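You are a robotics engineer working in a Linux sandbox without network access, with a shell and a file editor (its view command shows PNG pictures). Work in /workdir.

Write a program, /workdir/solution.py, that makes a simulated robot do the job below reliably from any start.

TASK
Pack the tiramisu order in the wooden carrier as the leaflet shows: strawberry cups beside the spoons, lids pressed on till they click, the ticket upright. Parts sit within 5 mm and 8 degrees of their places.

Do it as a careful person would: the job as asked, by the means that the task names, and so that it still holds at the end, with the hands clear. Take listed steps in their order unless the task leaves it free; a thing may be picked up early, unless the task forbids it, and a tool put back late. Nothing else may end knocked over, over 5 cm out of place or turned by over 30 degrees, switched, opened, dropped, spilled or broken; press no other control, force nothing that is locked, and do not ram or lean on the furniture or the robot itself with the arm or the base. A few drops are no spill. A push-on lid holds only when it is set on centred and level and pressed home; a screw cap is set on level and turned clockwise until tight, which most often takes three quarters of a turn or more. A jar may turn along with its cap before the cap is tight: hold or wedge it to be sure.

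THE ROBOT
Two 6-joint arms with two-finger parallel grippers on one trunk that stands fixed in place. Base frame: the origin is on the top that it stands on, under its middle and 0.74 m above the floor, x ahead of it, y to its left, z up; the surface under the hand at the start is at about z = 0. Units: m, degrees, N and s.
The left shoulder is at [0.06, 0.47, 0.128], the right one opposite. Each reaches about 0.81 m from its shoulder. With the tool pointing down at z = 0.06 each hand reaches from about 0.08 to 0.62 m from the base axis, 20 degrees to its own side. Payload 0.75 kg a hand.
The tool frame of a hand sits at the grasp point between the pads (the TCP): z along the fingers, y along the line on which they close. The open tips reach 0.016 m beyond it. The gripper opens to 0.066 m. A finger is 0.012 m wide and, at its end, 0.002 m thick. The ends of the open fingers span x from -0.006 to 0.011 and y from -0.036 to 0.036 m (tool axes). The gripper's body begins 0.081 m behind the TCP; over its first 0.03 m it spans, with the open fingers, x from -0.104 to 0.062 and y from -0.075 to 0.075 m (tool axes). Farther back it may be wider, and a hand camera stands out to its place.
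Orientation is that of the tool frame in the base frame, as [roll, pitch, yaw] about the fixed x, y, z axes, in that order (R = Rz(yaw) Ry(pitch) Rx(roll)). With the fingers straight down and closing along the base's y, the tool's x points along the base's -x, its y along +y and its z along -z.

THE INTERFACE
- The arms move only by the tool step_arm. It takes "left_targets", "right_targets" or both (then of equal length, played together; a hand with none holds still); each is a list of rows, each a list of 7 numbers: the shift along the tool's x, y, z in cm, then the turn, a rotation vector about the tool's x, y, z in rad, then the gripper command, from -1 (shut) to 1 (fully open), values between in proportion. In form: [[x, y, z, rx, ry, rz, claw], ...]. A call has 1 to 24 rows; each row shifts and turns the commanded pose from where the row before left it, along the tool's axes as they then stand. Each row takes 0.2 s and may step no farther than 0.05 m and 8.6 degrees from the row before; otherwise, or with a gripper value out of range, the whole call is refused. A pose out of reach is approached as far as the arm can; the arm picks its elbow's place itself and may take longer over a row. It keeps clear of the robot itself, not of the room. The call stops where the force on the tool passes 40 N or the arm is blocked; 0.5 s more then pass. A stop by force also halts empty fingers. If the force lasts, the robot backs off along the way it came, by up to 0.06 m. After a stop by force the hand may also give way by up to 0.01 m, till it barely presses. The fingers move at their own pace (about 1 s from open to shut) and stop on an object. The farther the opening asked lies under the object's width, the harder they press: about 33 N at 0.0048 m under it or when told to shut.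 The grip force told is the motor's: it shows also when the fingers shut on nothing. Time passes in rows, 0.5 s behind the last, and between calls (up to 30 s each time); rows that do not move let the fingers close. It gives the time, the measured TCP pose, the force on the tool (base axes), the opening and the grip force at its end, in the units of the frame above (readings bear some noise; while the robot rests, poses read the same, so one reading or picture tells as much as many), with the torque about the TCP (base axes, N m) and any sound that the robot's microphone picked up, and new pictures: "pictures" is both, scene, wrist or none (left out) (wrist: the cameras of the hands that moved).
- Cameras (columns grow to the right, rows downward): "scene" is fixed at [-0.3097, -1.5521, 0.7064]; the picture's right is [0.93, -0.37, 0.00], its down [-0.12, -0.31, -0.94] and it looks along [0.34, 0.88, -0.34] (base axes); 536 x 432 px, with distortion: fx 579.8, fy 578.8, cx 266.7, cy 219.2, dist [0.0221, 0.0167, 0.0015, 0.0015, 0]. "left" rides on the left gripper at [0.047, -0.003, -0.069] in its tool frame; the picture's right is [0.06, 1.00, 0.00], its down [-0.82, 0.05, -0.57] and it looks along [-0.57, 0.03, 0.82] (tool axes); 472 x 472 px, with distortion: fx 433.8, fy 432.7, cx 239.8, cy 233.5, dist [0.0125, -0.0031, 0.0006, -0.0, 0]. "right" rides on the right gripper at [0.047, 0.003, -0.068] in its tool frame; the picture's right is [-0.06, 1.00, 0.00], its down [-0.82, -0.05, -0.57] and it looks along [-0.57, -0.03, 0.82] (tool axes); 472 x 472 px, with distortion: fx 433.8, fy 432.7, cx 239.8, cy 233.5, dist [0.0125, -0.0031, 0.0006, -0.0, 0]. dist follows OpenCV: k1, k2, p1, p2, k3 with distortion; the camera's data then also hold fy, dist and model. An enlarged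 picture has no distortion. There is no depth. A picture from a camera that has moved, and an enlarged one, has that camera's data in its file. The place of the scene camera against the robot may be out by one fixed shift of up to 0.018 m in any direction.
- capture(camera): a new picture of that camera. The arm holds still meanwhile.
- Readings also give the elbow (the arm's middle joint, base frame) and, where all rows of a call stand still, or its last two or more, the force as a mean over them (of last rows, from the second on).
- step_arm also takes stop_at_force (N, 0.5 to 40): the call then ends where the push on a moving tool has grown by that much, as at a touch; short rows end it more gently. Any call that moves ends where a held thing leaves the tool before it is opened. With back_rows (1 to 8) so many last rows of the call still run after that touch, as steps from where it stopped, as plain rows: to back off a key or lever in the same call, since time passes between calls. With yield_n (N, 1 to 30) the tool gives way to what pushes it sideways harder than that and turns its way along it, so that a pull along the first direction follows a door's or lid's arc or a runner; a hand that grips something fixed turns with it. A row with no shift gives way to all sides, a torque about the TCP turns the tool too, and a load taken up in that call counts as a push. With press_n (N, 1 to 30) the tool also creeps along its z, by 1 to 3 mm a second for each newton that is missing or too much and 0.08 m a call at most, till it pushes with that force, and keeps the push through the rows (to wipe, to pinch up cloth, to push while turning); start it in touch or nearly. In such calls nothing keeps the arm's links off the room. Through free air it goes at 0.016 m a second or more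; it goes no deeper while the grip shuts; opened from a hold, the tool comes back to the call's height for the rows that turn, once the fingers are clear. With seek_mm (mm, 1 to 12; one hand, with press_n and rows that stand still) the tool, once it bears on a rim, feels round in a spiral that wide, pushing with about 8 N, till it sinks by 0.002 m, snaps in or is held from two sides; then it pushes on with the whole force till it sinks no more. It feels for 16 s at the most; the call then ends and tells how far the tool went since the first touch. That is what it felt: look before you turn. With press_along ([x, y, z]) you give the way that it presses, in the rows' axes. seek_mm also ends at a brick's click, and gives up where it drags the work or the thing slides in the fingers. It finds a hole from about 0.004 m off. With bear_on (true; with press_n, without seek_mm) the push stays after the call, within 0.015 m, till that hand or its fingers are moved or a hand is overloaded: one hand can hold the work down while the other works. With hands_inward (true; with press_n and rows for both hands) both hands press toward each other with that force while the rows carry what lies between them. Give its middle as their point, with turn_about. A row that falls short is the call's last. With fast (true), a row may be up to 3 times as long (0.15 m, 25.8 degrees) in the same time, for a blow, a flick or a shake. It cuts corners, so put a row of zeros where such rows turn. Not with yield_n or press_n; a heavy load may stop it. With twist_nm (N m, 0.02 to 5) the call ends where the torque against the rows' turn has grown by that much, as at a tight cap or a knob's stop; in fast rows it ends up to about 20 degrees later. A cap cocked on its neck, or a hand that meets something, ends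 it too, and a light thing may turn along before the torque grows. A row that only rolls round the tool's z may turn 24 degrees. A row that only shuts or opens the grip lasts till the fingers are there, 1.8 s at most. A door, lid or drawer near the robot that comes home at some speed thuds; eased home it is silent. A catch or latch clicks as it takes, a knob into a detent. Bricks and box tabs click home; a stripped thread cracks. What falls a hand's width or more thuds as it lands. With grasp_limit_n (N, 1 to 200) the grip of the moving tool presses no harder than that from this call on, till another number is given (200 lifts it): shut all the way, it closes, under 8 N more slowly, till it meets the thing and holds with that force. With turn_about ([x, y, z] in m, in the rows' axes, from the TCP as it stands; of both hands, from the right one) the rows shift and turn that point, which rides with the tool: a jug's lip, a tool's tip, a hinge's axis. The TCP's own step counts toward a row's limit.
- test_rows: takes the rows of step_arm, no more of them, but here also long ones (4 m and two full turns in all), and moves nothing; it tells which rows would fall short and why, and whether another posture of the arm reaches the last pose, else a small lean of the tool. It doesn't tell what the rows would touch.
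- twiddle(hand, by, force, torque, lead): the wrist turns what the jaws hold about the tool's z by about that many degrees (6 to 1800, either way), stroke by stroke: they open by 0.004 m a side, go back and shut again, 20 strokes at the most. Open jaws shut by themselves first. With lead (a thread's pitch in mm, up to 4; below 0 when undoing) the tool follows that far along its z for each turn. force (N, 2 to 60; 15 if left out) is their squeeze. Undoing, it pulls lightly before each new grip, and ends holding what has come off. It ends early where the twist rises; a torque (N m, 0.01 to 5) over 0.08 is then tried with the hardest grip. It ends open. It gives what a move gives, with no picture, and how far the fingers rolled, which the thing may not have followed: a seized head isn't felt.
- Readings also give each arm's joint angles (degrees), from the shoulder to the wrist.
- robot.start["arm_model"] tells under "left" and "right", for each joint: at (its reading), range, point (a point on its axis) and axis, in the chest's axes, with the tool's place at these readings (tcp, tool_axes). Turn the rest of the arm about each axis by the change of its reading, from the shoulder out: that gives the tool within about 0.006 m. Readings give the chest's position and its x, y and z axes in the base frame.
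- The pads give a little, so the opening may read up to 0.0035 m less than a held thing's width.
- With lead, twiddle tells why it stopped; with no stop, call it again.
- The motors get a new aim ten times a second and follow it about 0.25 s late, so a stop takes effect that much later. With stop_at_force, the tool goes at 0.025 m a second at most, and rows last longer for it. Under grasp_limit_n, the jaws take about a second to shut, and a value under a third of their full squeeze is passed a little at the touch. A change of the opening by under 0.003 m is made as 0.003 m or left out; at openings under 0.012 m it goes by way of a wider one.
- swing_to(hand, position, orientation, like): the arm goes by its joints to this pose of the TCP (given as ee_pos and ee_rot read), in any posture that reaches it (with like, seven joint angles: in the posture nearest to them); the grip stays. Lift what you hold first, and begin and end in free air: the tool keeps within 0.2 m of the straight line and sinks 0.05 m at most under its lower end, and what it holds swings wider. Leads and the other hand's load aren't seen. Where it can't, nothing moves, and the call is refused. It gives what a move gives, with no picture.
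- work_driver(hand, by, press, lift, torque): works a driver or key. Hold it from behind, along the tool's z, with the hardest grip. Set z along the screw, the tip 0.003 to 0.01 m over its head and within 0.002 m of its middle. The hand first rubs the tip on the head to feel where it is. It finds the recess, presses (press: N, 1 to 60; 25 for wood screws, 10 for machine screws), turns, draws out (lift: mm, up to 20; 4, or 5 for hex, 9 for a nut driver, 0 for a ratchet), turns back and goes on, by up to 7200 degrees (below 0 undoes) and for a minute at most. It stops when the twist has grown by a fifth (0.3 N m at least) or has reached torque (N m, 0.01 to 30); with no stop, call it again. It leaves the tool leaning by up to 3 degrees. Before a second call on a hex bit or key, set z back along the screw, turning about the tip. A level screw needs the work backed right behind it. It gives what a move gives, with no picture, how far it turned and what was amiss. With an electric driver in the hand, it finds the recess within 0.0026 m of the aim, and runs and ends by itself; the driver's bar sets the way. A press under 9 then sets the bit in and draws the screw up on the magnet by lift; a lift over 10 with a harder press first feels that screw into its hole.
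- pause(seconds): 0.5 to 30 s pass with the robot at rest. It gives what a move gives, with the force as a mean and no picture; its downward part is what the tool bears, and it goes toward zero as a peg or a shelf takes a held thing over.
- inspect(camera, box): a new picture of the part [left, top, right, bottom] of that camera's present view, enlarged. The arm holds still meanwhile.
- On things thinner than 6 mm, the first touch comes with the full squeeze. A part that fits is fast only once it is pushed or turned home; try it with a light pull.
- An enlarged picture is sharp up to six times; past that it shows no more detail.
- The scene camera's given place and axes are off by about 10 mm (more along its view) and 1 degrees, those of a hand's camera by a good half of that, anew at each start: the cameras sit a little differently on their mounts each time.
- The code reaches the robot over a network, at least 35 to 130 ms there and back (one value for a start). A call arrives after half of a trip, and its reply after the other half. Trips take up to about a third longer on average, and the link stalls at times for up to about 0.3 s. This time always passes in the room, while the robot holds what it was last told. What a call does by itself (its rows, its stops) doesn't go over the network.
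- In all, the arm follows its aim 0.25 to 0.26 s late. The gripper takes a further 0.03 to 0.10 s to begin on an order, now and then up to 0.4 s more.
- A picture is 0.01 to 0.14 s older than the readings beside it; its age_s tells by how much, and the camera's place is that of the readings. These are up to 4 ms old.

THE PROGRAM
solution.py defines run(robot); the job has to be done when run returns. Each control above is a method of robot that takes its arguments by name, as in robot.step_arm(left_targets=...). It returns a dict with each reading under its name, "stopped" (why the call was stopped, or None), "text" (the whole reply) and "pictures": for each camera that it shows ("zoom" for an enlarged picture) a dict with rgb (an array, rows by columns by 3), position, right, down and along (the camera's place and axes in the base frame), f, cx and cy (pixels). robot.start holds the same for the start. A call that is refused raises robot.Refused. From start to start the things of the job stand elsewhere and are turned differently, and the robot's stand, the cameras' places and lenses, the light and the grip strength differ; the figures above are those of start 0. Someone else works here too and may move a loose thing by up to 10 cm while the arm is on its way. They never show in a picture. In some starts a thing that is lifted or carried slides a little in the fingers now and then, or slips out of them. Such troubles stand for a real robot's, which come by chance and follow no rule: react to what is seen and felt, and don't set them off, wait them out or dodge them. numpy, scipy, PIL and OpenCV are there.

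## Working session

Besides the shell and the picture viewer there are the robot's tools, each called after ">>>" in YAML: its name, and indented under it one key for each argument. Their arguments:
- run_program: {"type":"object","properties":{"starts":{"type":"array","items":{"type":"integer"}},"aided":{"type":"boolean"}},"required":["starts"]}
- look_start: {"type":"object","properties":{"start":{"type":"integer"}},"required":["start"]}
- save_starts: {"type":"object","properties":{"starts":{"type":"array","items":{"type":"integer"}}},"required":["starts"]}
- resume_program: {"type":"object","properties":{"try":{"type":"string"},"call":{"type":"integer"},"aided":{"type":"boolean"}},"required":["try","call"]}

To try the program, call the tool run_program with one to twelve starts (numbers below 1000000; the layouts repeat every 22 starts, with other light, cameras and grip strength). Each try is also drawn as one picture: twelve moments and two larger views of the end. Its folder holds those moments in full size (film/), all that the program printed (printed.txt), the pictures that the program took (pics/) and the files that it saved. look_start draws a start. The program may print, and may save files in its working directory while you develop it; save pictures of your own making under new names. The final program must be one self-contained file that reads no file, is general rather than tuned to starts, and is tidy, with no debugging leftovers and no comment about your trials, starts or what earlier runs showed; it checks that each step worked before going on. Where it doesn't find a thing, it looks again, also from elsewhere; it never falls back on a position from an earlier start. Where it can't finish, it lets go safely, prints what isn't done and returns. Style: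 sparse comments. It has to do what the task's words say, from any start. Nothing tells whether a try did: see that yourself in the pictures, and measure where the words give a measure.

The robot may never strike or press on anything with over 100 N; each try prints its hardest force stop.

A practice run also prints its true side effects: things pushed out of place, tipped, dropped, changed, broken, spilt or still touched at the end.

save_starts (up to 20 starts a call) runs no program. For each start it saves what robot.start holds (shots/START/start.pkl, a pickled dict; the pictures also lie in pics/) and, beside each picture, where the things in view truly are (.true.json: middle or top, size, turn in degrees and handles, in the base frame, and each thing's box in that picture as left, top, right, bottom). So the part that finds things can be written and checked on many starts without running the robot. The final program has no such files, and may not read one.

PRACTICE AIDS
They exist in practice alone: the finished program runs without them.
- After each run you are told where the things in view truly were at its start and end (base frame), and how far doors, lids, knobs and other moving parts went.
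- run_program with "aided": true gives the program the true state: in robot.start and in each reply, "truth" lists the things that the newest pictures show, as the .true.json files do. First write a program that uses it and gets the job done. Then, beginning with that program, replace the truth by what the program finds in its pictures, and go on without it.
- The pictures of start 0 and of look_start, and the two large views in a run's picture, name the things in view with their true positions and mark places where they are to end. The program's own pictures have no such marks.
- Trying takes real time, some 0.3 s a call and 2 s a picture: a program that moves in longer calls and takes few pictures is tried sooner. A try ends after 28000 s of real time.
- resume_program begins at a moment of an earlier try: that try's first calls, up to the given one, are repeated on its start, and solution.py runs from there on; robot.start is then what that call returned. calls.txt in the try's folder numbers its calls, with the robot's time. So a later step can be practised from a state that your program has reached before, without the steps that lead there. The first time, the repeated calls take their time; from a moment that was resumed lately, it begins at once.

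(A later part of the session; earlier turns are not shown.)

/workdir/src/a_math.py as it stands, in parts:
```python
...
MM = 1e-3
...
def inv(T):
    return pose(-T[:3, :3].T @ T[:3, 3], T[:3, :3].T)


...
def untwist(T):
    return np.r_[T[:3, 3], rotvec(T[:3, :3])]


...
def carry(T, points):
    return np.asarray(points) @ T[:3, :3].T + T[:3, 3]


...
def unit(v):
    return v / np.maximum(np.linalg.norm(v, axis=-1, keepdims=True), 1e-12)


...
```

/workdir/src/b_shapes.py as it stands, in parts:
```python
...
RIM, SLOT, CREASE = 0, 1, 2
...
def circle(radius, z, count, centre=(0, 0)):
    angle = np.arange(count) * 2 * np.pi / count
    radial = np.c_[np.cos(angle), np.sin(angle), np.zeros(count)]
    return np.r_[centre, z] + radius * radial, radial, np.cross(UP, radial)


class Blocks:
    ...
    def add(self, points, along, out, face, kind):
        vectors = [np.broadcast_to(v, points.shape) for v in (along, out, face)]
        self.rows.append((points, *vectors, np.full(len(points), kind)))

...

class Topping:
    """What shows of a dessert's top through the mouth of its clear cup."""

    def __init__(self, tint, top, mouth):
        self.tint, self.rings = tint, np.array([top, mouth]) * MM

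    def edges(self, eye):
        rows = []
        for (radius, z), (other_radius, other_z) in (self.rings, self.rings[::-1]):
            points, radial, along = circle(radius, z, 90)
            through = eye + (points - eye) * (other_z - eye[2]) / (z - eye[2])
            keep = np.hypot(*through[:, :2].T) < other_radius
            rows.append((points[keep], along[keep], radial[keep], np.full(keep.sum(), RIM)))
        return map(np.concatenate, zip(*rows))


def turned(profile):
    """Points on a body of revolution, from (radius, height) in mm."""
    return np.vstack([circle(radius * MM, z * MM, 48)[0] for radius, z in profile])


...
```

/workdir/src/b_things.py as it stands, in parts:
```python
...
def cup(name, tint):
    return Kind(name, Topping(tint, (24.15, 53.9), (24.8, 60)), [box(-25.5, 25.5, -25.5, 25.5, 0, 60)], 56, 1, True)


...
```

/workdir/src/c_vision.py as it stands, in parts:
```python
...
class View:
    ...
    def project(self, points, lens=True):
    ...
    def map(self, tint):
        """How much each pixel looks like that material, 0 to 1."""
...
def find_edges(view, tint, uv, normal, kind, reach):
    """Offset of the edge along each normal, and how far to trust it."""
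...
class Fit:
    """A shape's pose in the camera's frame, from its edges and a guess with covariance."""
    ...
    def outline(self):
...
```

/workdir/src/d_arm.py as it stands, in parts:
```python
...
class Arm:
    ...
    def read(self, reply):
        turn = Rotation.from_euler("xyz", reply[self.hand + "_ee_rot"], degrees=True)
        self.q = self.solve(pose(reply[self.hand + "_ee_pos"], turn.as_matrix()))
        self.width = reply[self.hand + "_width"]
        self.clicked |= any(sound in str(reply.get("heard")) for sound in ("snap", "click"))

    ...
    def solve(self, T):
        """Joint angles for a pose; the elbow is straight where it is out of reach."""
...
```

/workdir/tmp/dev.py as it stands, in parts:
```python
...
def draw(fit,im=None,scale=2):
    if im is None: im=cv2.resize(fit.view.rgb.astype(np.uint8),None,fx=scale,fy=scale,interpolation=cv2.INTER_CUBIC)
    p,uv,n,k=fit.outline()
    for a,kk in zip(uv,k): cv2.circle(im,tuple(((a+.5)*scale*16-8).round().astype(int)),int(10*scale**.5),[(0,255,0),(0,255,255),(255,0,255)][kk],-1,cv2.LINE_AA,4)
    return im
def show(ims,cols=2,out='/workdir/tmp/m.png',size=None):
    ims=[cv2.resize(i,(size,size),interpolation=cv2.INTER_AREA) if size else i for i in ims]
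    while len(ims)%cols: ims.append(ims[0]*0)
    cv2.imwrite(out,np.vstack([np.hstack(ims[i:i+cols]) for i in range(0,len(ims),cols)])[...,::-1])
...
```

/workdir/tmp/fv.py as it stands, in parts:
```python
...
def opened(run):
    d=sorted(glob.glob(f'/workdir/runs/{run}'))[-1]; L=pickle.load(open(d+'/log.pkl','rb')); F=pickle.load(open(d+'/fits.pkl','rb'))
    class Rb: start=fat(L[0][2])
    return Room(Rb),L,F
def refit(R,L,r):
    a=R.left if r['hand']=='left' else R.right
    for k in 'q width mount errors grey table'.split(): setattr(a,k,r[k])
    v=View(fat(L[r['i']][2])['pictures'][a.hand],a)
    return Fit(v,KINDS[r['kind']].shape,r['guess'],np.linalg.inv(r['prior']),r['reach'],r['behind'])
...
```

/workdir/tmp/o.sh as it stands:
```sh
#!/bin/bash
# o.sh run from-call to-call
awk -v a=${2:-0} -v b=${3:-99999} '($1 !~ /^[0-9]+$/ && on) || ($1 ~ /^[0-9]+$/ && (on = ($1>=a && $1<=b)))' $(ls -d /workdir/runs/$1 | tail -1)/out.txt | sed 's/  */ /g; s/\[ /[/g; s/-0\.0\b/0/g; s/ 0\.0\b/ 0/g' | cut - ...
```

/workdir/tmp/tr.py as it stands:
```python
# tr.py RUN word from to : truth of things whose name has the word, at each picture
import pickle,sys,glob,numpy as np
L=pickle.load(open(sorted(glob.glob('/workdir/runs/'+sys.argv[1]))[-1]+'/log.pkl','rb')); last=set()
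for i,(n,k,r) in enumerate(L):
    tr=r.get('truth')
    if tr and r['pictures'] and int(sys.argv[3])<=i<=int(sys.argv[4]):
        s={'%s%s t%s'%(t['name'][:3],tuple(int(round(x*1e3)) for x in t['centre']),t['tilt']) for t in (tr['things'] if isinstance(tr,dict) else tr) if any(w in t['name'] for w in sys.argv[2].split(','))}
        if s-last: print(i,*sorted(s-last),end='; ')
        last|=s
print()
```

```bash
cd /workdir; W=330 bash tmp/o.sh 020_start1 514 730; python3 tmp/tr.py 020_start1 spoon 510 730
```

```text
 514 724 pick left spoon tilt 0 w2
 516 728 fit#280 l spoon OK 0.97/0.97 83 [-0.9 0.7 0.2 -2.3 0.1 -0.6] tru [2.3 2.6 0.2] y-1 t3
 526 740 descend gate 21: 37.8/4.2 30.4/0.3 23.5/0.8 20.8/0.4 18.9/0.2 16.1/0.4 13.6/0.1 9.2/0.3 3.8/0.9 -0.5/0.5 [0 -0.1 0.1] [-0.2 0 3.8]
 527 742 shut 1.2 F 17.9
 529 744 fit#281 l spoon OK 0.89/0.89 65 [0.1 -1.6 0.3 -1.4 0 -0.3] tru [2.7 2.5 0.6] y0 t4
 533 755 fit#282 l spoon OK 0.85/0.85 62 [0.0 -0.2 0.6 -0.1 -0.1 -0.3] tru [2.8 1.5 3.0] y-0 t1
 533 755 fit#283 l carrie OK 0.92/0.92 87 [-1.0 0.6 0.9 0.1 0.1 0] tru [2.9 0.8 0.9] y-0 t0
 534 755 fit#284 r carrie OK 0.95/0.95 208 [-1.7 0.3 0.3 0 0.1 -0.1] tru [3.5 1.2 0.3] y-0 t0
 534 755 fit#285 r spoon OK 0.92/0.92 82 [-0.1 0.3 -0.7 -0.3 -0.1 0] tru [3.5 1.5 1.8] y-1 t1
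 548 769 descend gate 31: 45.6/2.0 40.0/0.7 36.4/0.7 35.3/0.5 30.9/1.8 28.5/2.0 24.8/0.9 24.5/0.8 22.2/0.6 18.9/1.0 13.3/1.0 3.8/0.4 1.2/0.6 1.1/0.7 1.0/0.5 [0.1 0 -0.1] [-6.0 12.7 1.6]
 548 769 lower -> True
 550 772 seated left spoon
 553 775 fit#286 l carrie OK 0.75/0.75 122 [-1.2 0.9 0.4 0.1 0.1 -0.1] tru [3.0 0.6 0.4] y-0 t0
 553 775 fit#287 l spoon BAD 0.55/0.55 42 [0 0.6 0 -1.6 -0.2 0.5] tru [2.9 0.7 0.2] y-1 t3
 553 775 seated -> False
 553 775 pack spoon 
 554 779 pick left spoon tilt 0 w2
 556 783 fit#288 l spoon OK 0.88/0.88 76 [-0.8 1.1 0.2 -2.4 0.1 -0.3] tru [2.7 2.6 0.1] y-0 t3
 566 794 descend gate 21: 33.3/6.1 30.0/0.8 23.3/1.2 21.7/0.5 16.7/0.7 16.3/0.6 12.3/0.5 9.9/0.1 4.6/0.8 -0.4/0.4 [0.0 -0.1 0] [3.8 -0.8 6.4]
 567 796 shut 1.2 F 17.6
 569 798 fit#289 l spoon OK 0.90/0.90 70 [-0.2 -2.5 0.9 -1.5 0.1 -0.3] tru [2.4 2.4 0.7] y-1 t4
 573 808 fit#290 l spoon OK 0.79/0.79 60 [0 -0.1 0.1 -0.3 0.1 0] tru [2.8 1.4 3.0] y-0 t1
 573 808 fit#291 l carrie OK 1.00/1.00 32 [-1.1 0.7 0.3 0.1 0.1 0] tru [2.9 0.8 0.3] y-0 t0
 574 808 fit#292 r carrie OK 0.94/0.94 232 [-1.6 0.5 0 0 0.1 -0.1] tru [3.4 1.0 0] y-0 t0
 574 808 fit#293 r spoon OK 0.86/0.86 78 [0 0.3 -1.9 -0.1 0 -0.2] tru [3.3 1.4 0.8] y-1 t1
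 586 821 descend gate 31: 44.9/1.9 36.3/1.8 36.2/0.3 34.5/0.3 32.5/0.5 30.5/0.5 27.4/0.5 24.3/1.6 22.2/1.1 17.0/0.7 10.3/0.6 2.5/1.2 0.5/1.0 [0 -0.2 0.1] [3.6 -5.5 10.3]
 586 821 lower -> True
 588 824 seated left spoon
 591 827 fit#294 l carrie OK 0.85/0.85 175 [-1.1 0.9 0.4 0.1 0 -0.1] tru [3.0 0.6 0.5] y-0 t0
 591 827 fit#295 l spoon OK 0.81/0.81 62 [0.8 0.5 0 -0.8 -0.2 0.3] tru [2.7 1.2 0.5] y0 t1
 591 827 seated -> True
 591 827 pack spoon 
 592 832 pick left spoon tilt 0 w2
 594 835 fit#296 l spoon OK 0.88/0.91 76 [-0.6 -0.9 -0.1 2.1 -0.1 -0.7] tru [3.0 2.5 -0.2] y-1 t3
 604 847 descend gate 21: 36.5/4.2 31.1/0.2 24.1/0.9 20.6/1.9 17.1/0.1 15.4/0.5 12.8/0.6 8.8/0.3 2.2/0.5 0.2/0.4 [-0.1 -0.1 0] [3.8 -0.2 6.3]
 605 849 shut 1.2 F 18.0
 607 851 fit#297 l spoon OK 0.82/0.82 60 [0.0 1.8 0.1 1.3 0 -0.2] tru [3.5 2.3 -0.3] y0 t4
 611 861 fit#298 l spoon OK 0.85/0.85 62 [-0.1 -0.6 0.3 -0.3 0 -0.3] tru [3.0 0.4 1.2] y-1 t0
 611 861 fit#299 l carrie OK 0.62/0.62 37 [-0.9 0.9 0.5 0.1 0.1 0] tru [2.7 0.6 0.5] y-0 t0
 612 861 fit#300 r carrie OK 0.96/0.96 264 [-1.7 0.8 -0.3 0 0 -0.2] tru [3.5 0.7 -0.3] y-0 t0
 612 861 fit#301 r spoon OK 0.89/0.89 79 [0.1 -0.3 -0.8 0 0.1 0] tru [3.7 1.0 -0.2] y-1 t0
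 628 877 descend gate 31: 44.2/2.9 38.8/1.1 36.5/0.7 35.6/1.3 35.4/0.8 35.3/0.4 32.4/1.3 34.3/1.0 31.3/1.1 29.0/1.1 27.4/0.8 23.5/1.0 21.3/0.9 16.8/0.9 9.8/0.7 1.7/0.6 0.2/0.7 [0.1 -0.1 -0.2] [1.5 -5.5 11.4]
 628 877 lower -> True
 630 880 seated left spoon
 633 884 fit#302 l carrie OK 0.94/0.94 221 [-1.2 0.6 0.4 0.1 0.1 -0.1] tru [3.1 0.9 0.4] y-0 t0
 633 884 fit#303 l spoon BAD 0.42/0.42 32 [-0.5 0.6 0 -1.0 -1.8 0.4] tru [6.0 -2.8 0.2] y0 t6
 633 884 seated -> False
 633 884 pack spoon 
 634 888 pick left spoon tilt 0 w2
 636 891 fit#304 l spoon OK 0.99/0.99 85 [-0.9 1.2 0.2 -2.2 0 -0.9] tru [2.6 2.7 0.2] y-1 t3
 646 903 descend gate 21: 39.0/5.8 30.1/0.6 24.5/1.2 21.3/0.7 19.4/0.3 17.0/0.1 13.8/0.5 10.7/0.2 6.2/0.6 -0.6/0.5 [0.1 -0.1 0.1] [3.1 -1.7 5.7]
 647 905 shut 1.2 F 17.1
 649 907 fit#305 l spoon OK 0.97/0.97 75 [0.4 -1.4 0.9 -0.9 -0.3 -0.3] tru [2.5 2.3 1.2] y-0 t4
 653 918 fit#306 l spoon OK 0.87/0.87 67 [-0.1 0.3 -0.3 0.1 0.1 -0.1] tru [3.2 1.9 2.2] y-0 t1
 653 918 fit#307 l carrie BAD 0.48/0.48 42 [-0.6 0.7 0.4 0.1 0.1 0] tru [2.5 0.7 0.3] y-0 t0
 654 918 fit#308 r carrie OK 1.00/1.00 87 [0.1 0.9 -0.1 0 -0.1 0] tru [1.9 0.5 -0.1] y-0 t0
 654 918 fit#309 r spoon OK 0.99/0.99 88 [0.1 0.1 -1.1 -0.6 0 -0.1] tru [3.3 0.6 1.0] y-1 t1
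 677 942 descend gate 31: 45.1/0.3 36.5/0.9 35.5/0.4 32.9/0.6 32.9/0.5 32.7/2.1 32.7/0.8 32.7/0.8 32.7/0.9 32.8/0.9 34.8/0.2 32.4/0.8 32.3/1.0 32.1/0.9 32.4/0.2 30.5/2.6 29.2/1.6 28.4/0.6 26.5/1.0 24.0/1.1 20.8/1.5 13.0/0.8 6.0/1.3 -0.7/1.1 [-0.4 -0.3 0.1] [2.7 -6.0 18.9]
 677 942 lower -> True
 679 945 seated left spoon
 682 949 fit#310 l carrie OK 0.94/0.94 209 [-0.9 1.6 0.2 0.1 0.1 -0.1] tru [2.8 -0.1 0.2] y-0 t0
 682 949 fit#311 l spoon BAD 0.29/0.29 22 [-0.1 0.3 0 -0.4 -1.4 0.1] tru [1.8 37.1 -0.1] y-0 t6
 682 949 seated -> False
 682 949 pack ticket 
 683 954 pick left ticket tilt -32 w2
 685 957 fit#312 l ticket OK 0.98/0.98 62 [0.8 -0.3 -0.1 -2.4 0.2 0] tru [2.0 0.8 -0.6] y-0 t2
 695 968 descend gate 22: 39.3/3.4 31.8/0.5 22.3/0.6 19.9/1.0 18.8/0.4 17.4/0.3 14.5/0.3 10.5/0.6 3.1/0.7 0.5/0.5 [0 -0.2 0] [-0.5 0.1 3.7]
 696 970 shut 0.6 F 28.0
 698 972 fit#313 l ticket OK 0.87/0.87 47 [-1.1 -0.6 -0.6 -0.5 0.8 0.3] tru [2.7 1.9 -0.5] y0 t2
 702 983 fit#314 l ticket OK 0.96/0.98 51 [1.5 -0.2 0.1 -0.1 -1.2 -0.1] tru [1.6 1.5 0.6] y0 t2
 702 983 fit#315 l carrie BAD 0.27/0.27 16 [0.2 -0.2 -0.1 0 0 -0.1] tru [1.6 1.6 -0.1] y-0 t0
 703 983 fit#316 r carrie OK 0.98/0.98 236 [-0.7 0 1.0 -0.2 0.1 0] tru [2.5 1.3 1.0] y-0 t0
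 703 983 fit#317 r ticket OK 0.89/0.89 71 [-0.8 1.3 -0.4 0.1 0.2 0.1] tru [3.0 0 0.9] y0 t2
 712 992 descend gate 20: 30.7/2.0 26.3/0.6 25.7/0.2 22.5/0.2 20.2/0.4 20.2/3.9 17.1/1.3 9.9/2.0 6.0/1.9 0.3/1.2 [-0.6 -0.4 0] [1.7 -10.5 7.8]
 712 992 lower -> True
 714 996 seated left ticket
 717 1002 fit#318 l carrie OK 0.89/0.89 72 [-1.0 -0.5 0.1 -0.1 0.1 0.1] tru [2.8 1.9 0.1] y-0 t0
 717 1002 fit#319 l ticket OK 0.94/0.94 60 [0.2 -1.1 0.1 -0.4 0 0] tru [3.6 0.8 -0.4] y-0 t0
 717 1002 seated -> True
 719 1011 end, real 1089 s
513 woo(497, 385, 53) t3 woo(503, 345, 53) t3 woo(503, 425, 53) t3 woo(503, 465, 53) t3; 529 woo(504, 465, 93) t4; 533 woo(266, 8, 99) t1; 553 woo(266, 5, 55) t3; 569 woo(504, 425, 93) t4; 573 woo(261, 47, 99) t1; 591 woo(262, 45, 55) t1; 607 woo(498, 385, 94) t4; 611 woo(256, 87, 99) t0; 633 woo(258, 89, 55) t6; 649 woo(504, 345, 92) t4; 653 woo(254, 126, 99) t1; 682 woo(260, 198, 1) t90; 717 woo(258, 90, 55) t6; 
```

```bash
cd /workdir; cat tmp/fv.py; python3 tmp/fv.py 020_start2 149 150 153+154 159z 174 179z && echo ok
```

```text
# usage: fv.py run fit-numbers... ; re-runs the logged fits with the present code and draws them
exec(open('/workdir/tmp/dev.py').read())
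KINDS={k.name:k for k in ORDER+[CARRIER,RACK]}
def opened(run):
    d=sorted(glob.glob(f'/workdir/runs/{run}'))[-1]; L=pickle.load(open(d+'/log.pkl','rb')); F=pickle.load(open(d+'/fits.pkl','rb'))
    class Rb: start=fat(L[0][2])
    return Room(Rb),L,F
def refit(R,L,r):
    a=R.left if r['hand']=='left' else R.right
    for k in 'q width mount errors grey table'.split(): setattr(a,k,r[k])
    v=View(fat(L[r['i']][2])['pictures'][a.hand],a)
    return Fit(v,KINDS[r['kind']].shape,r['guess'],np.linalg.inv(r['prior']),r['reach'],r['behind'])
if __name__=='__main__':
    R,L,F=opened(sys.argv[1]); ims=[]
    for n in sys.argv[2:]:
        if n[0]=='c': ims.append(cv2.resize(list(fat(L[int(n[1:])][2])['pictures'].values())[0]['rgb'],(944,944),interpolation=cv2.INTER_CUBIC)); continue
        im=None
        for m in n.rstrip('z').split('+'):
            f=refit(R,L,F[int(m)]); print(m,F[int(m)]['kind'],'%.2f'%f.support,f.count,untwist(inv(f.guess)@f.M)*U,np.sqrt(np.diag(f.cov))*U); im=draw(f,im,4 if n[-1]=='z' else 2)
        if n[-1]=='z':
            uv=f.outline()[1]*4; c=(uv.min(0)+uv.max(0))/2; s=int(np.ptp(uv,axis=0).max()*1.15+80); im=cv2.getRectSubPix(im,(s,s),tuple(c))
        ims.append(im)
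    n=len(ims); show(ims,min(n,2) if n in(1,2,4) else 3 if n<=6 else 4,size=640 if n<=2 else 520 if n<=4 else 440 if n<=6 else 350)
149 pot holder 0.69 52 [-0.29 -0.06  0.06 -0.07  0.12  0.05] [0.12 0.09 0.31 0.11 0.39 0.09]
150 pot holder 0.53 39 [-0.28 -0.08 -1.27  0.02  0.99 -0.22] [0.2  0.16 0.45 0.17 0.69 0.1 ]
153 carrier 0.79 173 [ 0.48  0.01 -0.46  0.01 -0.02 -0.03] [0.13 0.2  0.3  0.17 0.14 0.07]
154 pot holder 0.70 159 [-0.24  1.97 -0.03  0.18  0.25 -0.06] [0.2  0.37 0.33 0.16 0.17 0.12]
159 pot holder 0.53 121 [-2.24  0.42  1.46 -0.07 -0.93  0.4 ] [0.16 0.39 0.35 0.2  0.19 0.12]
174 strawberry cup 0.61 34 [ 0.06  2.36  0.21  1.5  -0.09 -0.01] [0.51 1.78 0.68 0.46 0.35 0.8 ]
179 strawberry cup 0.61 25 [-0.08  7.76 -2.99  8.48  0.07 -0.05] [0.97 1.44 0.48 0.99 0.78 0.83]
ok
```

View /workdir/tmp/m.png

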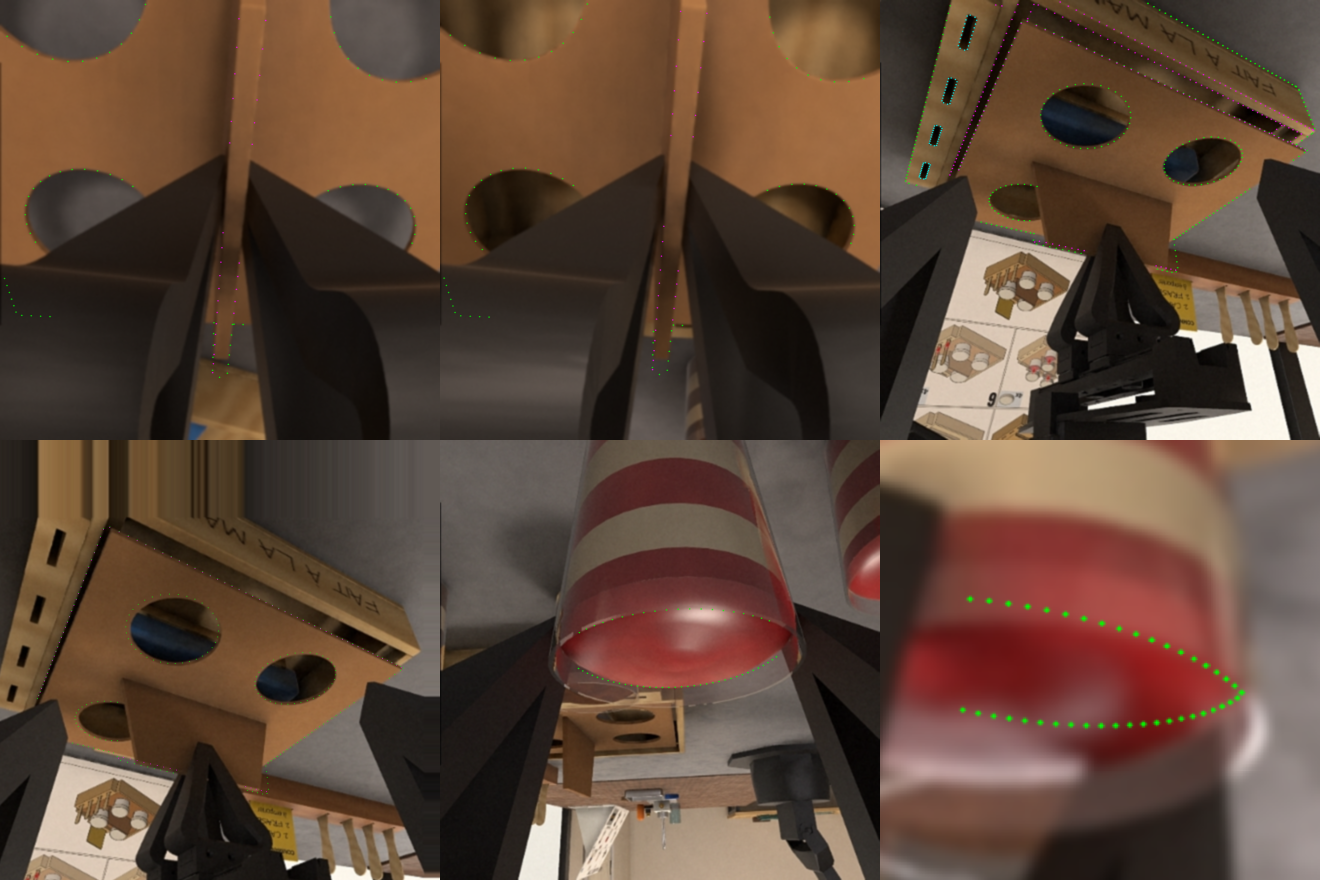

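```bash
cd /workdir; cat tmp/dev.py; cat > tmp/t21.py <<'E'
exec(open('/workdir/tmp/fv.py').read().split("if __name__")[0])
R,L,F=opened('020_start2'); ims=[]
f=refit(R,L,F[154]); ims.append(draw(f,None,4)[0:1200,300:1888]); f.M=f.guess; ims.append(draw(f,None,4)[0:1200,300:1888])
cv2.imwrite('/workdir/tmp/m.png',np.vstack([cv2.resize(i,(1190,900),interpolation=cv2.INTER_AREA) for i in ims])[...,::-1])
E
python3 tmp/t21.py
```

```text
import sys,pickle,glob,json,os,time
G=globals()
for f in sorted(glob.glob('/workdir/src/*.py')): exec(compile(open(f).read(),f,'exec'),G)
np.set_printoptions(suppress=True,precision=2,linewidth=200)
U=np.repeat([1000,1/DEG],3)
def draw(fit,im=None,scale=2):
    if im is None: im=cv2.resize(fit.view.rgb.astype(np.uint8),None,fx=scale,fy=scale,interpolation=cv2.INTER_CUBIC)
    p,uv,n,k=fit.outline()
    for a,kk in zip(uv,k): cv2.circle(im,tuple(((a+.5)*scale*16-8).round().astype(int)),int(10*scale**.5),[(0,255,0),(0,255,255),(255,0,255)][kk],-1,cv2.LINE_AA,4)
    return im
def show(ims,cols=2,out='/workdir/tmp/m.png',size=None):
    ims=[cv2.resize(i,(size,size),interpolation=cv2.INTER_AREA) if size else i for i in ims]
    while len(ims)%cols: ims.append(ims[0]*0)
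    cv2.imwrite(out,np.vstack([np.hstack(ims[i:i+cols]) for i in range(0,len(ims),cols)])[...,::-1])
def fat(r):
    r=dict(r); r['pictures']={k:{**p,'rgb':cv2.imdecode(p['rgb'],1)} for k,p in r.get('pictures',{}).items()}; return r
def load(run):
    d=glob.glob(f'/workdir/runs/{run}')[0]; L=pickle.load(open(d+'/log.pkl','rb'))
    class Rb: start=fat(L[0][2])
    R=Room(Rb); V=[]
    for i,(n,k,r) in enumerate(L):
        for a in R.arms:
            if a.hand+'_ee_pos' in r: a.read(r)
            if i and a.hand in r['pictures']: v=View(fat(r)['pictures'][a.hand],a); v.i=i; V.append(v)
    for a in R.arms: find_mount(a,[v for v in V if v.arm is a][:6])
    for v in V: v.develop()
    R.truth=json.load(open(d+'/truth.json')) if os.path.exists(d+'/truth.json') else None
    return R,V,L
def truthT(t):
    n=t['name']; T=flat(*t['centre'][:2],t['yaw']*DEG)
    if 'carrier' in n: T=T@pose((-.01,-.007,0))
    if 'spoon' in n or 'ticket' in n: T=raised(T,.006)
    return T
NAMES={'carrier':'carrier','ice pack':'ice','pot holder':'holder','strawberry cup':'straw','coffee cup':'coffee','lid':'lid','spoon':'spoon','ticket':'ticket'}
def layout(S):
    class Rb: start=pickle.load(open(f'/workdir/shots/{S}/start.pkl','rb'))
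    R=Room(Rb); tr={}
    for f in sorted(glob.glob(f'/workdir/shots/{S}/pics/*.true.json')):
        for t in json.load(open(f))['things']: tr[(t['name'],tuple(t['centre']))]=t
    tr=list(tr.values())
    for th in R.things:
        c=[t for t in tr if NAMES.get(th.kind.name,'??') in t['name']]
        if c: th.T=truthT(c[0]); tr.remove(c[0])
    tk=R.all_of(TICKET)[0].T; R.rack.T=flat(round(tk[0,3],2),tk[1,3]+.0855)
    x=R.rack.T[0,3]; R.leaflet.T=flat(x+.036,R.rack.T[1,3]-.36)
    for a in R.arms: a.q=a.angles(outlook(a,*PARKED))
    return R
```

View /workdir/tmp/m.png

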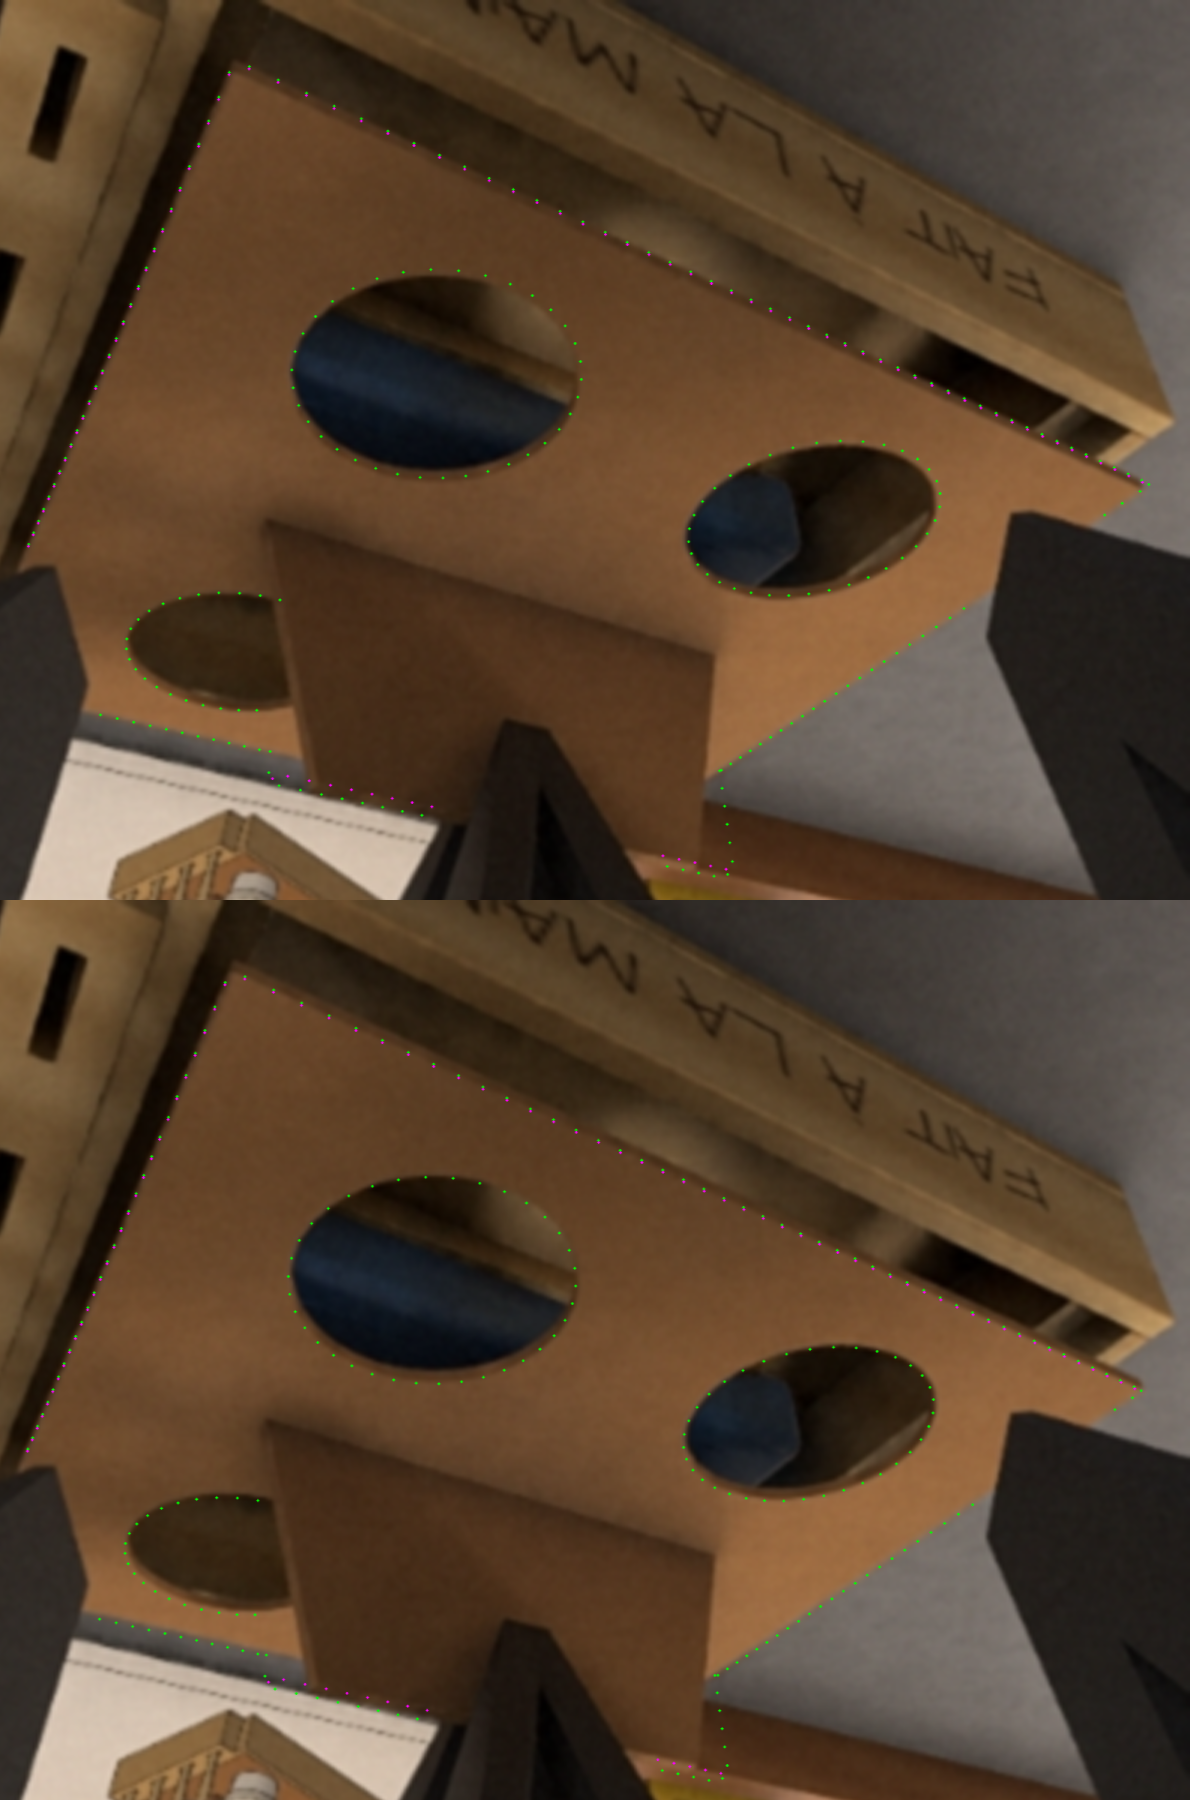

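```bash
cd /workdir; cat > tmp/t22.py <<'E'
exec(open('/workdir/tmp/fv.py').read().split("if __name__")[0])
ims=[]
for run in ('020_start1','020_start5'):
    R,L,F=opened(run)
    sel=[n for n,r in enumerate(F) if 'cup' in r['kind'] and n>140 and r['i']<280]
    seen=set()
    for n in sel:
        r=F[n]; d=np.linalg.norm(r['M'][:3,3])
        if (r['i']) in seen or r['count']<3: continue
        seen.add(r['i']); f=refit(R,L,r); f.M=r['M']
        c=f.view.project(carry(f.M,[[0,0,.03]]))[0]; s=int(0.095*434/np.linalg.norm(carry(f.M,[0,0,.03])))
        im=cv2.resize(cv2.getRectSubPix(f.view.picture['rgb'],(s,s),tuple(c)),(200,200),interpolation=cv2.INTER_CUBIC); cv2.putText(im,'%d'%n,(2,14),0,.5,(255,255,0)); ims.append(im)
print(len(ims)); show(ims[:42],7)
E
python3 tmp/t22.py
```

```text
42
```

View /workdir/tmp/m.png

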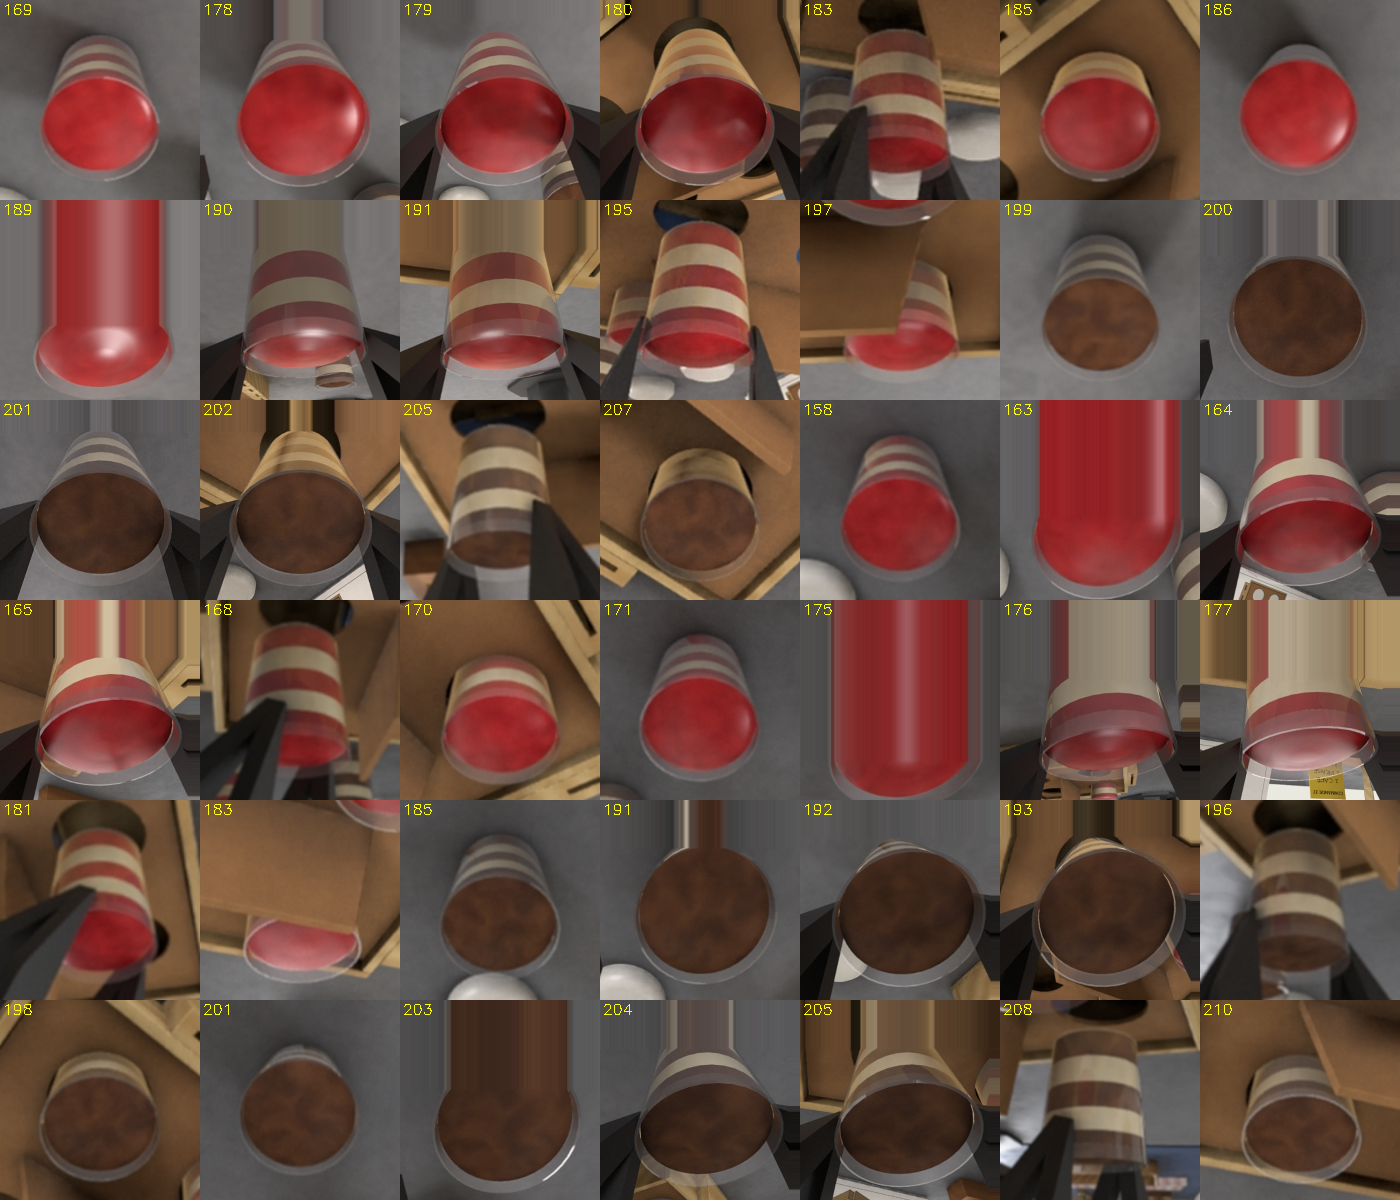

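```bash
cd /workdir; cat tmp/ed.py; python3 - <<'E'
import sys; sys.path.insert(0,'tmp'); from ed import *
s=open('src/b_shapes.py').read()
a=s.index('class Topping'); b=s.index('def turned')
s=s[:a]+'''class Dessert:
    """What shows of a dessert in its clear cup: its top through the mouth, and two layers of cream."""

    TOP, MOUTH = (24.15, 53.9), (24.8, 60)
    CREAM = (((20.3, 12), (21.3, 22.5)), ((22.2, 33), (23.2, 43.5)))

    def __init__(self, tint):
        self.tint = tint

    def edges(self, eye):
        rows = []
        for (radius, z), (other_radius, other_z) in np.array([(self.TOP, self.MOUTH), (self.MOUTH, self.TOP)]) * MM:
            points, radial, along = circle(radius, z, 72)
            through = eye + (points - eye) * (other_z - eye[2]) / (z - eye[2])
            keep = np.hypot(*through[:, :2].T) < other_radius
            rows.append((points[keep], along[keep], radial[keep], np.full(keep.sum(), RIM)))
        for layer in np.array(self.CREAM) * MM:
            low, high = (circle(*ring, 40)[0] for ring in layer)
            _, radial, along = circle(1, 0, 40)
            slope = unit(high - low)
            facing = (unit(eye - low) * np.cross(along, slope)).sum(1)
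            keep = facing > max(0.3, 1.5 * np.linalg.norm(eye - low[0]))
            for points, way in (low, -1), (high, 1):
                rows.append((points[keep], along[keep], way * slope[keep], np.full(keep.sum(), SLOT)))
            for i in np.flatnonzero(facing * np.roll(facing, 1) < 0) if keep.any() else ():
                share = facing[i] / (facing[i] - facing[i - 1])
                a, b = (ring[i] + (ring[i - 1] - ring[i]) * share for ring in (low, high))
                rows.append((np.linspace(a, b, 7)[1:-1], [slope[i]] * 5, [radial[i]] * 5, [SLOT] * 5))
        return map(np.concatenate, zip(*rows))


'''+s[b:]
open('src/b_shapes.py','w').write(s)
s=open('src/b_things.py').read().replace('Topping(tint, (24.15, 53.9), (24.8, 60))','Dessert(tint)'); open('src/b_things.py','w').write(s)
E
cat > tmp/t23.py <<'E'
# calibrate the dessert's layers on logged pictures
exec(open('/workdir/tmp/fv.py').read().split("if __name__")[0])
data=[]
for run in ('020_start1','020_start5','020_start2','017_start0','018_start3'):
    R,L,F=opened(run); seen=set()
    for n,r in enumerate(F):
        if 'cup' in r['kind'] and r['count']>=3 and (r['i'],r['kind']) not in seen and (run!='020_start2' or r['i']<180):
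            seen.add((r['i'],r['kind'])); f=refit(R,L,r); k=f.outline()[3]
            if (k==SLOT).sum()>15: data.append((run,n,f))
print(len(data))
def setp(p): Dessert.CREAM=(((p[4]+p[5]*(p[0]-28),p[0]),(p[4]+p[5]*(p[1]-28),p[1])),((p[4]+p[5]*(p[2]-28),p[2]),(p[4]+p[5]*(p[3]-28),p[3]))); Dessert.TOP=(24.15,53.9); Dessert.MOUTH=(p[6],p[7])
p=np.array([12,22.5,33,43.5,21.75,.092,24.8,60]); sg=np.array([3,3,3,3,1,.03,.5,.5])
for it in range(5):
    H=np.diag(1/sg**2); g=np.zeros(8); sup=[]
    for run,n,f0 in data:
        setp(p); f=Fit(f0.view,f0.shape,f0.guess,np.linalg.inv(f0.prior),f0.reach,f0.behind); sup.append(f.support)
        pts,uv,nm,k=f.outline(); off,w=find_edges(f.view,f.shape.tint,uv,nm,k,3); w=w/(1+(off/1.5)**2)**2
        here=carry(f.M,pts); sl=nm*f.view.f/here[:,2:]; sl=np.c_[sl,-(sl*here[:,:2]).sum(1)/here[:,2]]@f.M[:3,:3]
        J=np.c_[sl,np.cross(pts,sl)]; rad=(sl*unit(pts*[1,1,0])).sum(1)*MM; dz=sl[:,2]*MM; z=pts[:,2]/MM
        K=np.zeros((len(z),8))
        for j in range(4): K[:,j]=(abs(z-p[j])<.01)*(dz+p[5]*rad)
        K[:,4]=(k==SLOT)*rad; K[:,5]=(k==SLOT)*rad*(z-28); K[:,6]=(z>58)*rad; K[:,7]=(z>58)*dz
        w=w/4; A=J.T@(J*w[:,None])+f.prior; B=J.T@(K*w[:,None]); b=J.T@(w*off)-f.prior@untwist(inv(f.guess)@f.M)
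        H+=K.T@(K*w[:,None])-B.T@np.linalg.solve(A,B); g+=K.T@(w*off)-B.T@np.linalg.solve(A,b)
    p=p+np.linalg.solve(H,g); print(p.round(3),np.sqrt(np.diag(np.linalg.inv(H))),np.mean(sup),np.percentile(sup,10))
E
time python3 tmp/t23.py
```

```text
def sub(f,a,b,n=1):
    f='/workdir/'+f; s=open(f).read(); assert a in s,(f,a); open(f,'w').write(s.replace(a,b) if n==0 else s.replace(a,b,n))
def cut(f,a,b,new):
    f='/workdir/'+f; s=open(f).read(); i=s.index(a); j=s.index(b,i) if b else len(s); open(f,'w').write(s[:i]+new+s[j:])
54
[12.94 23.89 34.52 44.59 21.86  0.09 24.79 60.44] [0.27 0.34 0.48 0.55 0.09 0.01 0.14 0.16] 0.4863157133737911 0.22756410256410256
[13.65 24.99 36.25 46.33 22.04  0.08 24.88 60.67] [0.24 0.26 0.34 0.44 0.09 0.01 0.13 0.15] 0.5115357653194729 0.27216494845360834
[14.01 25.65 37.27 47.56 22.17  0.08 24.84 60.7 ] [0.23 0.19 0.18 0.22 0.09 0.01 0.13 0.15] 0.5632214060020405 0.26891315261044185
[14.1  26.05 37.74 48.01 22.23  0.08 24.8  60.69] [0.2  0.14 0.13 0.14 0.08 0.   0.12 0.15] 0.6508990529703543 0.3299293008641006
[14.16 26.21 37.95 48.2  22.25  0.07 24.68 60.54] [0.19 0.14 0.12 0.12 0.08 0.   0.12 0.15] 0.6848375744722891 0.3992034313725491
real	0m23.380s
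user	0m22.715s
sys	0m0.513s
```

```bash
cd /workdir; sed -i 's/^p=np.array(\[12.*; sg/p=np.array([14.3,26.4,38.1,48.3,22.25,.072,24.7,60.4]); sg/' tmp/t23.py; cat >> tmp/t23.py <<'E'
setp(p); ims=[]; 
fs=[(run,n,Fit(f0.view,f0.shape,f0.guess,np.linalg.inv(f0.prior),f0.reach,f0.behind)) for run,n,f0 in data]
fs.sort(key=lambda x:x[2].support)
for run,n,f in fs[:8]+fs[10::6][:7]:
    im=draw(f,None,4); c=f.view.project(carry(f.M,[[0,0,.035]]))[0]*4; s=int(4*0.085*434/np.linalg.norm(carry(f.M,[0,0,.04])))
    im=cv2.resize(cv2.getRectSubPix(im,(s,s),tuple(c)),(300,300),interpolation=cv2.INTER_AREA); cv2.putText(im,'%s %d %.2f'%(run[-1],n,f.support),(2,14),0,.5,(255,255,0)); ims.append(im)
show(ims,5)
E
python3 tmp/t23.py
```

```text
54
[14.37 26.4  38.23 48.36 22.33  0.07 24.61 60.38] [0.17 0.13 0.11 0.12 0.07 0.   0.11 0.14] 0.7060329331419015 0.4305516857063249
[14.46 26.44 38.3  48.41 22.39  0.07 24.59 60.4 ] [0.18 0.13 0.11 0.12 0.07 0.   0.11 0.13] 0.7193503141495399 0.466634159933129
[14.55 26.49 38.37 48.48 22.43  0.07 24.59 60.43] [0.18 0.12 0.11 0.12 0.07 0.   0.11 0.13] 0.7260158851531574 0.47713371266002846
[14.62 26.54 38.42 48.53 22.45  0.07 24.61 60.47] [0.17 0.12 0.11 0.12 0.07 0.   0.11 0.13] 0.7362343405662436 0.4953349282296651
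[14.66 26.57 38.46 48.57 22.47  0.07 24.62 60.49] [0.18 0.12 0.11 0.12 0.07 0.   0.11 0.13] 0.7361709585754758 0.4798987854251012
```

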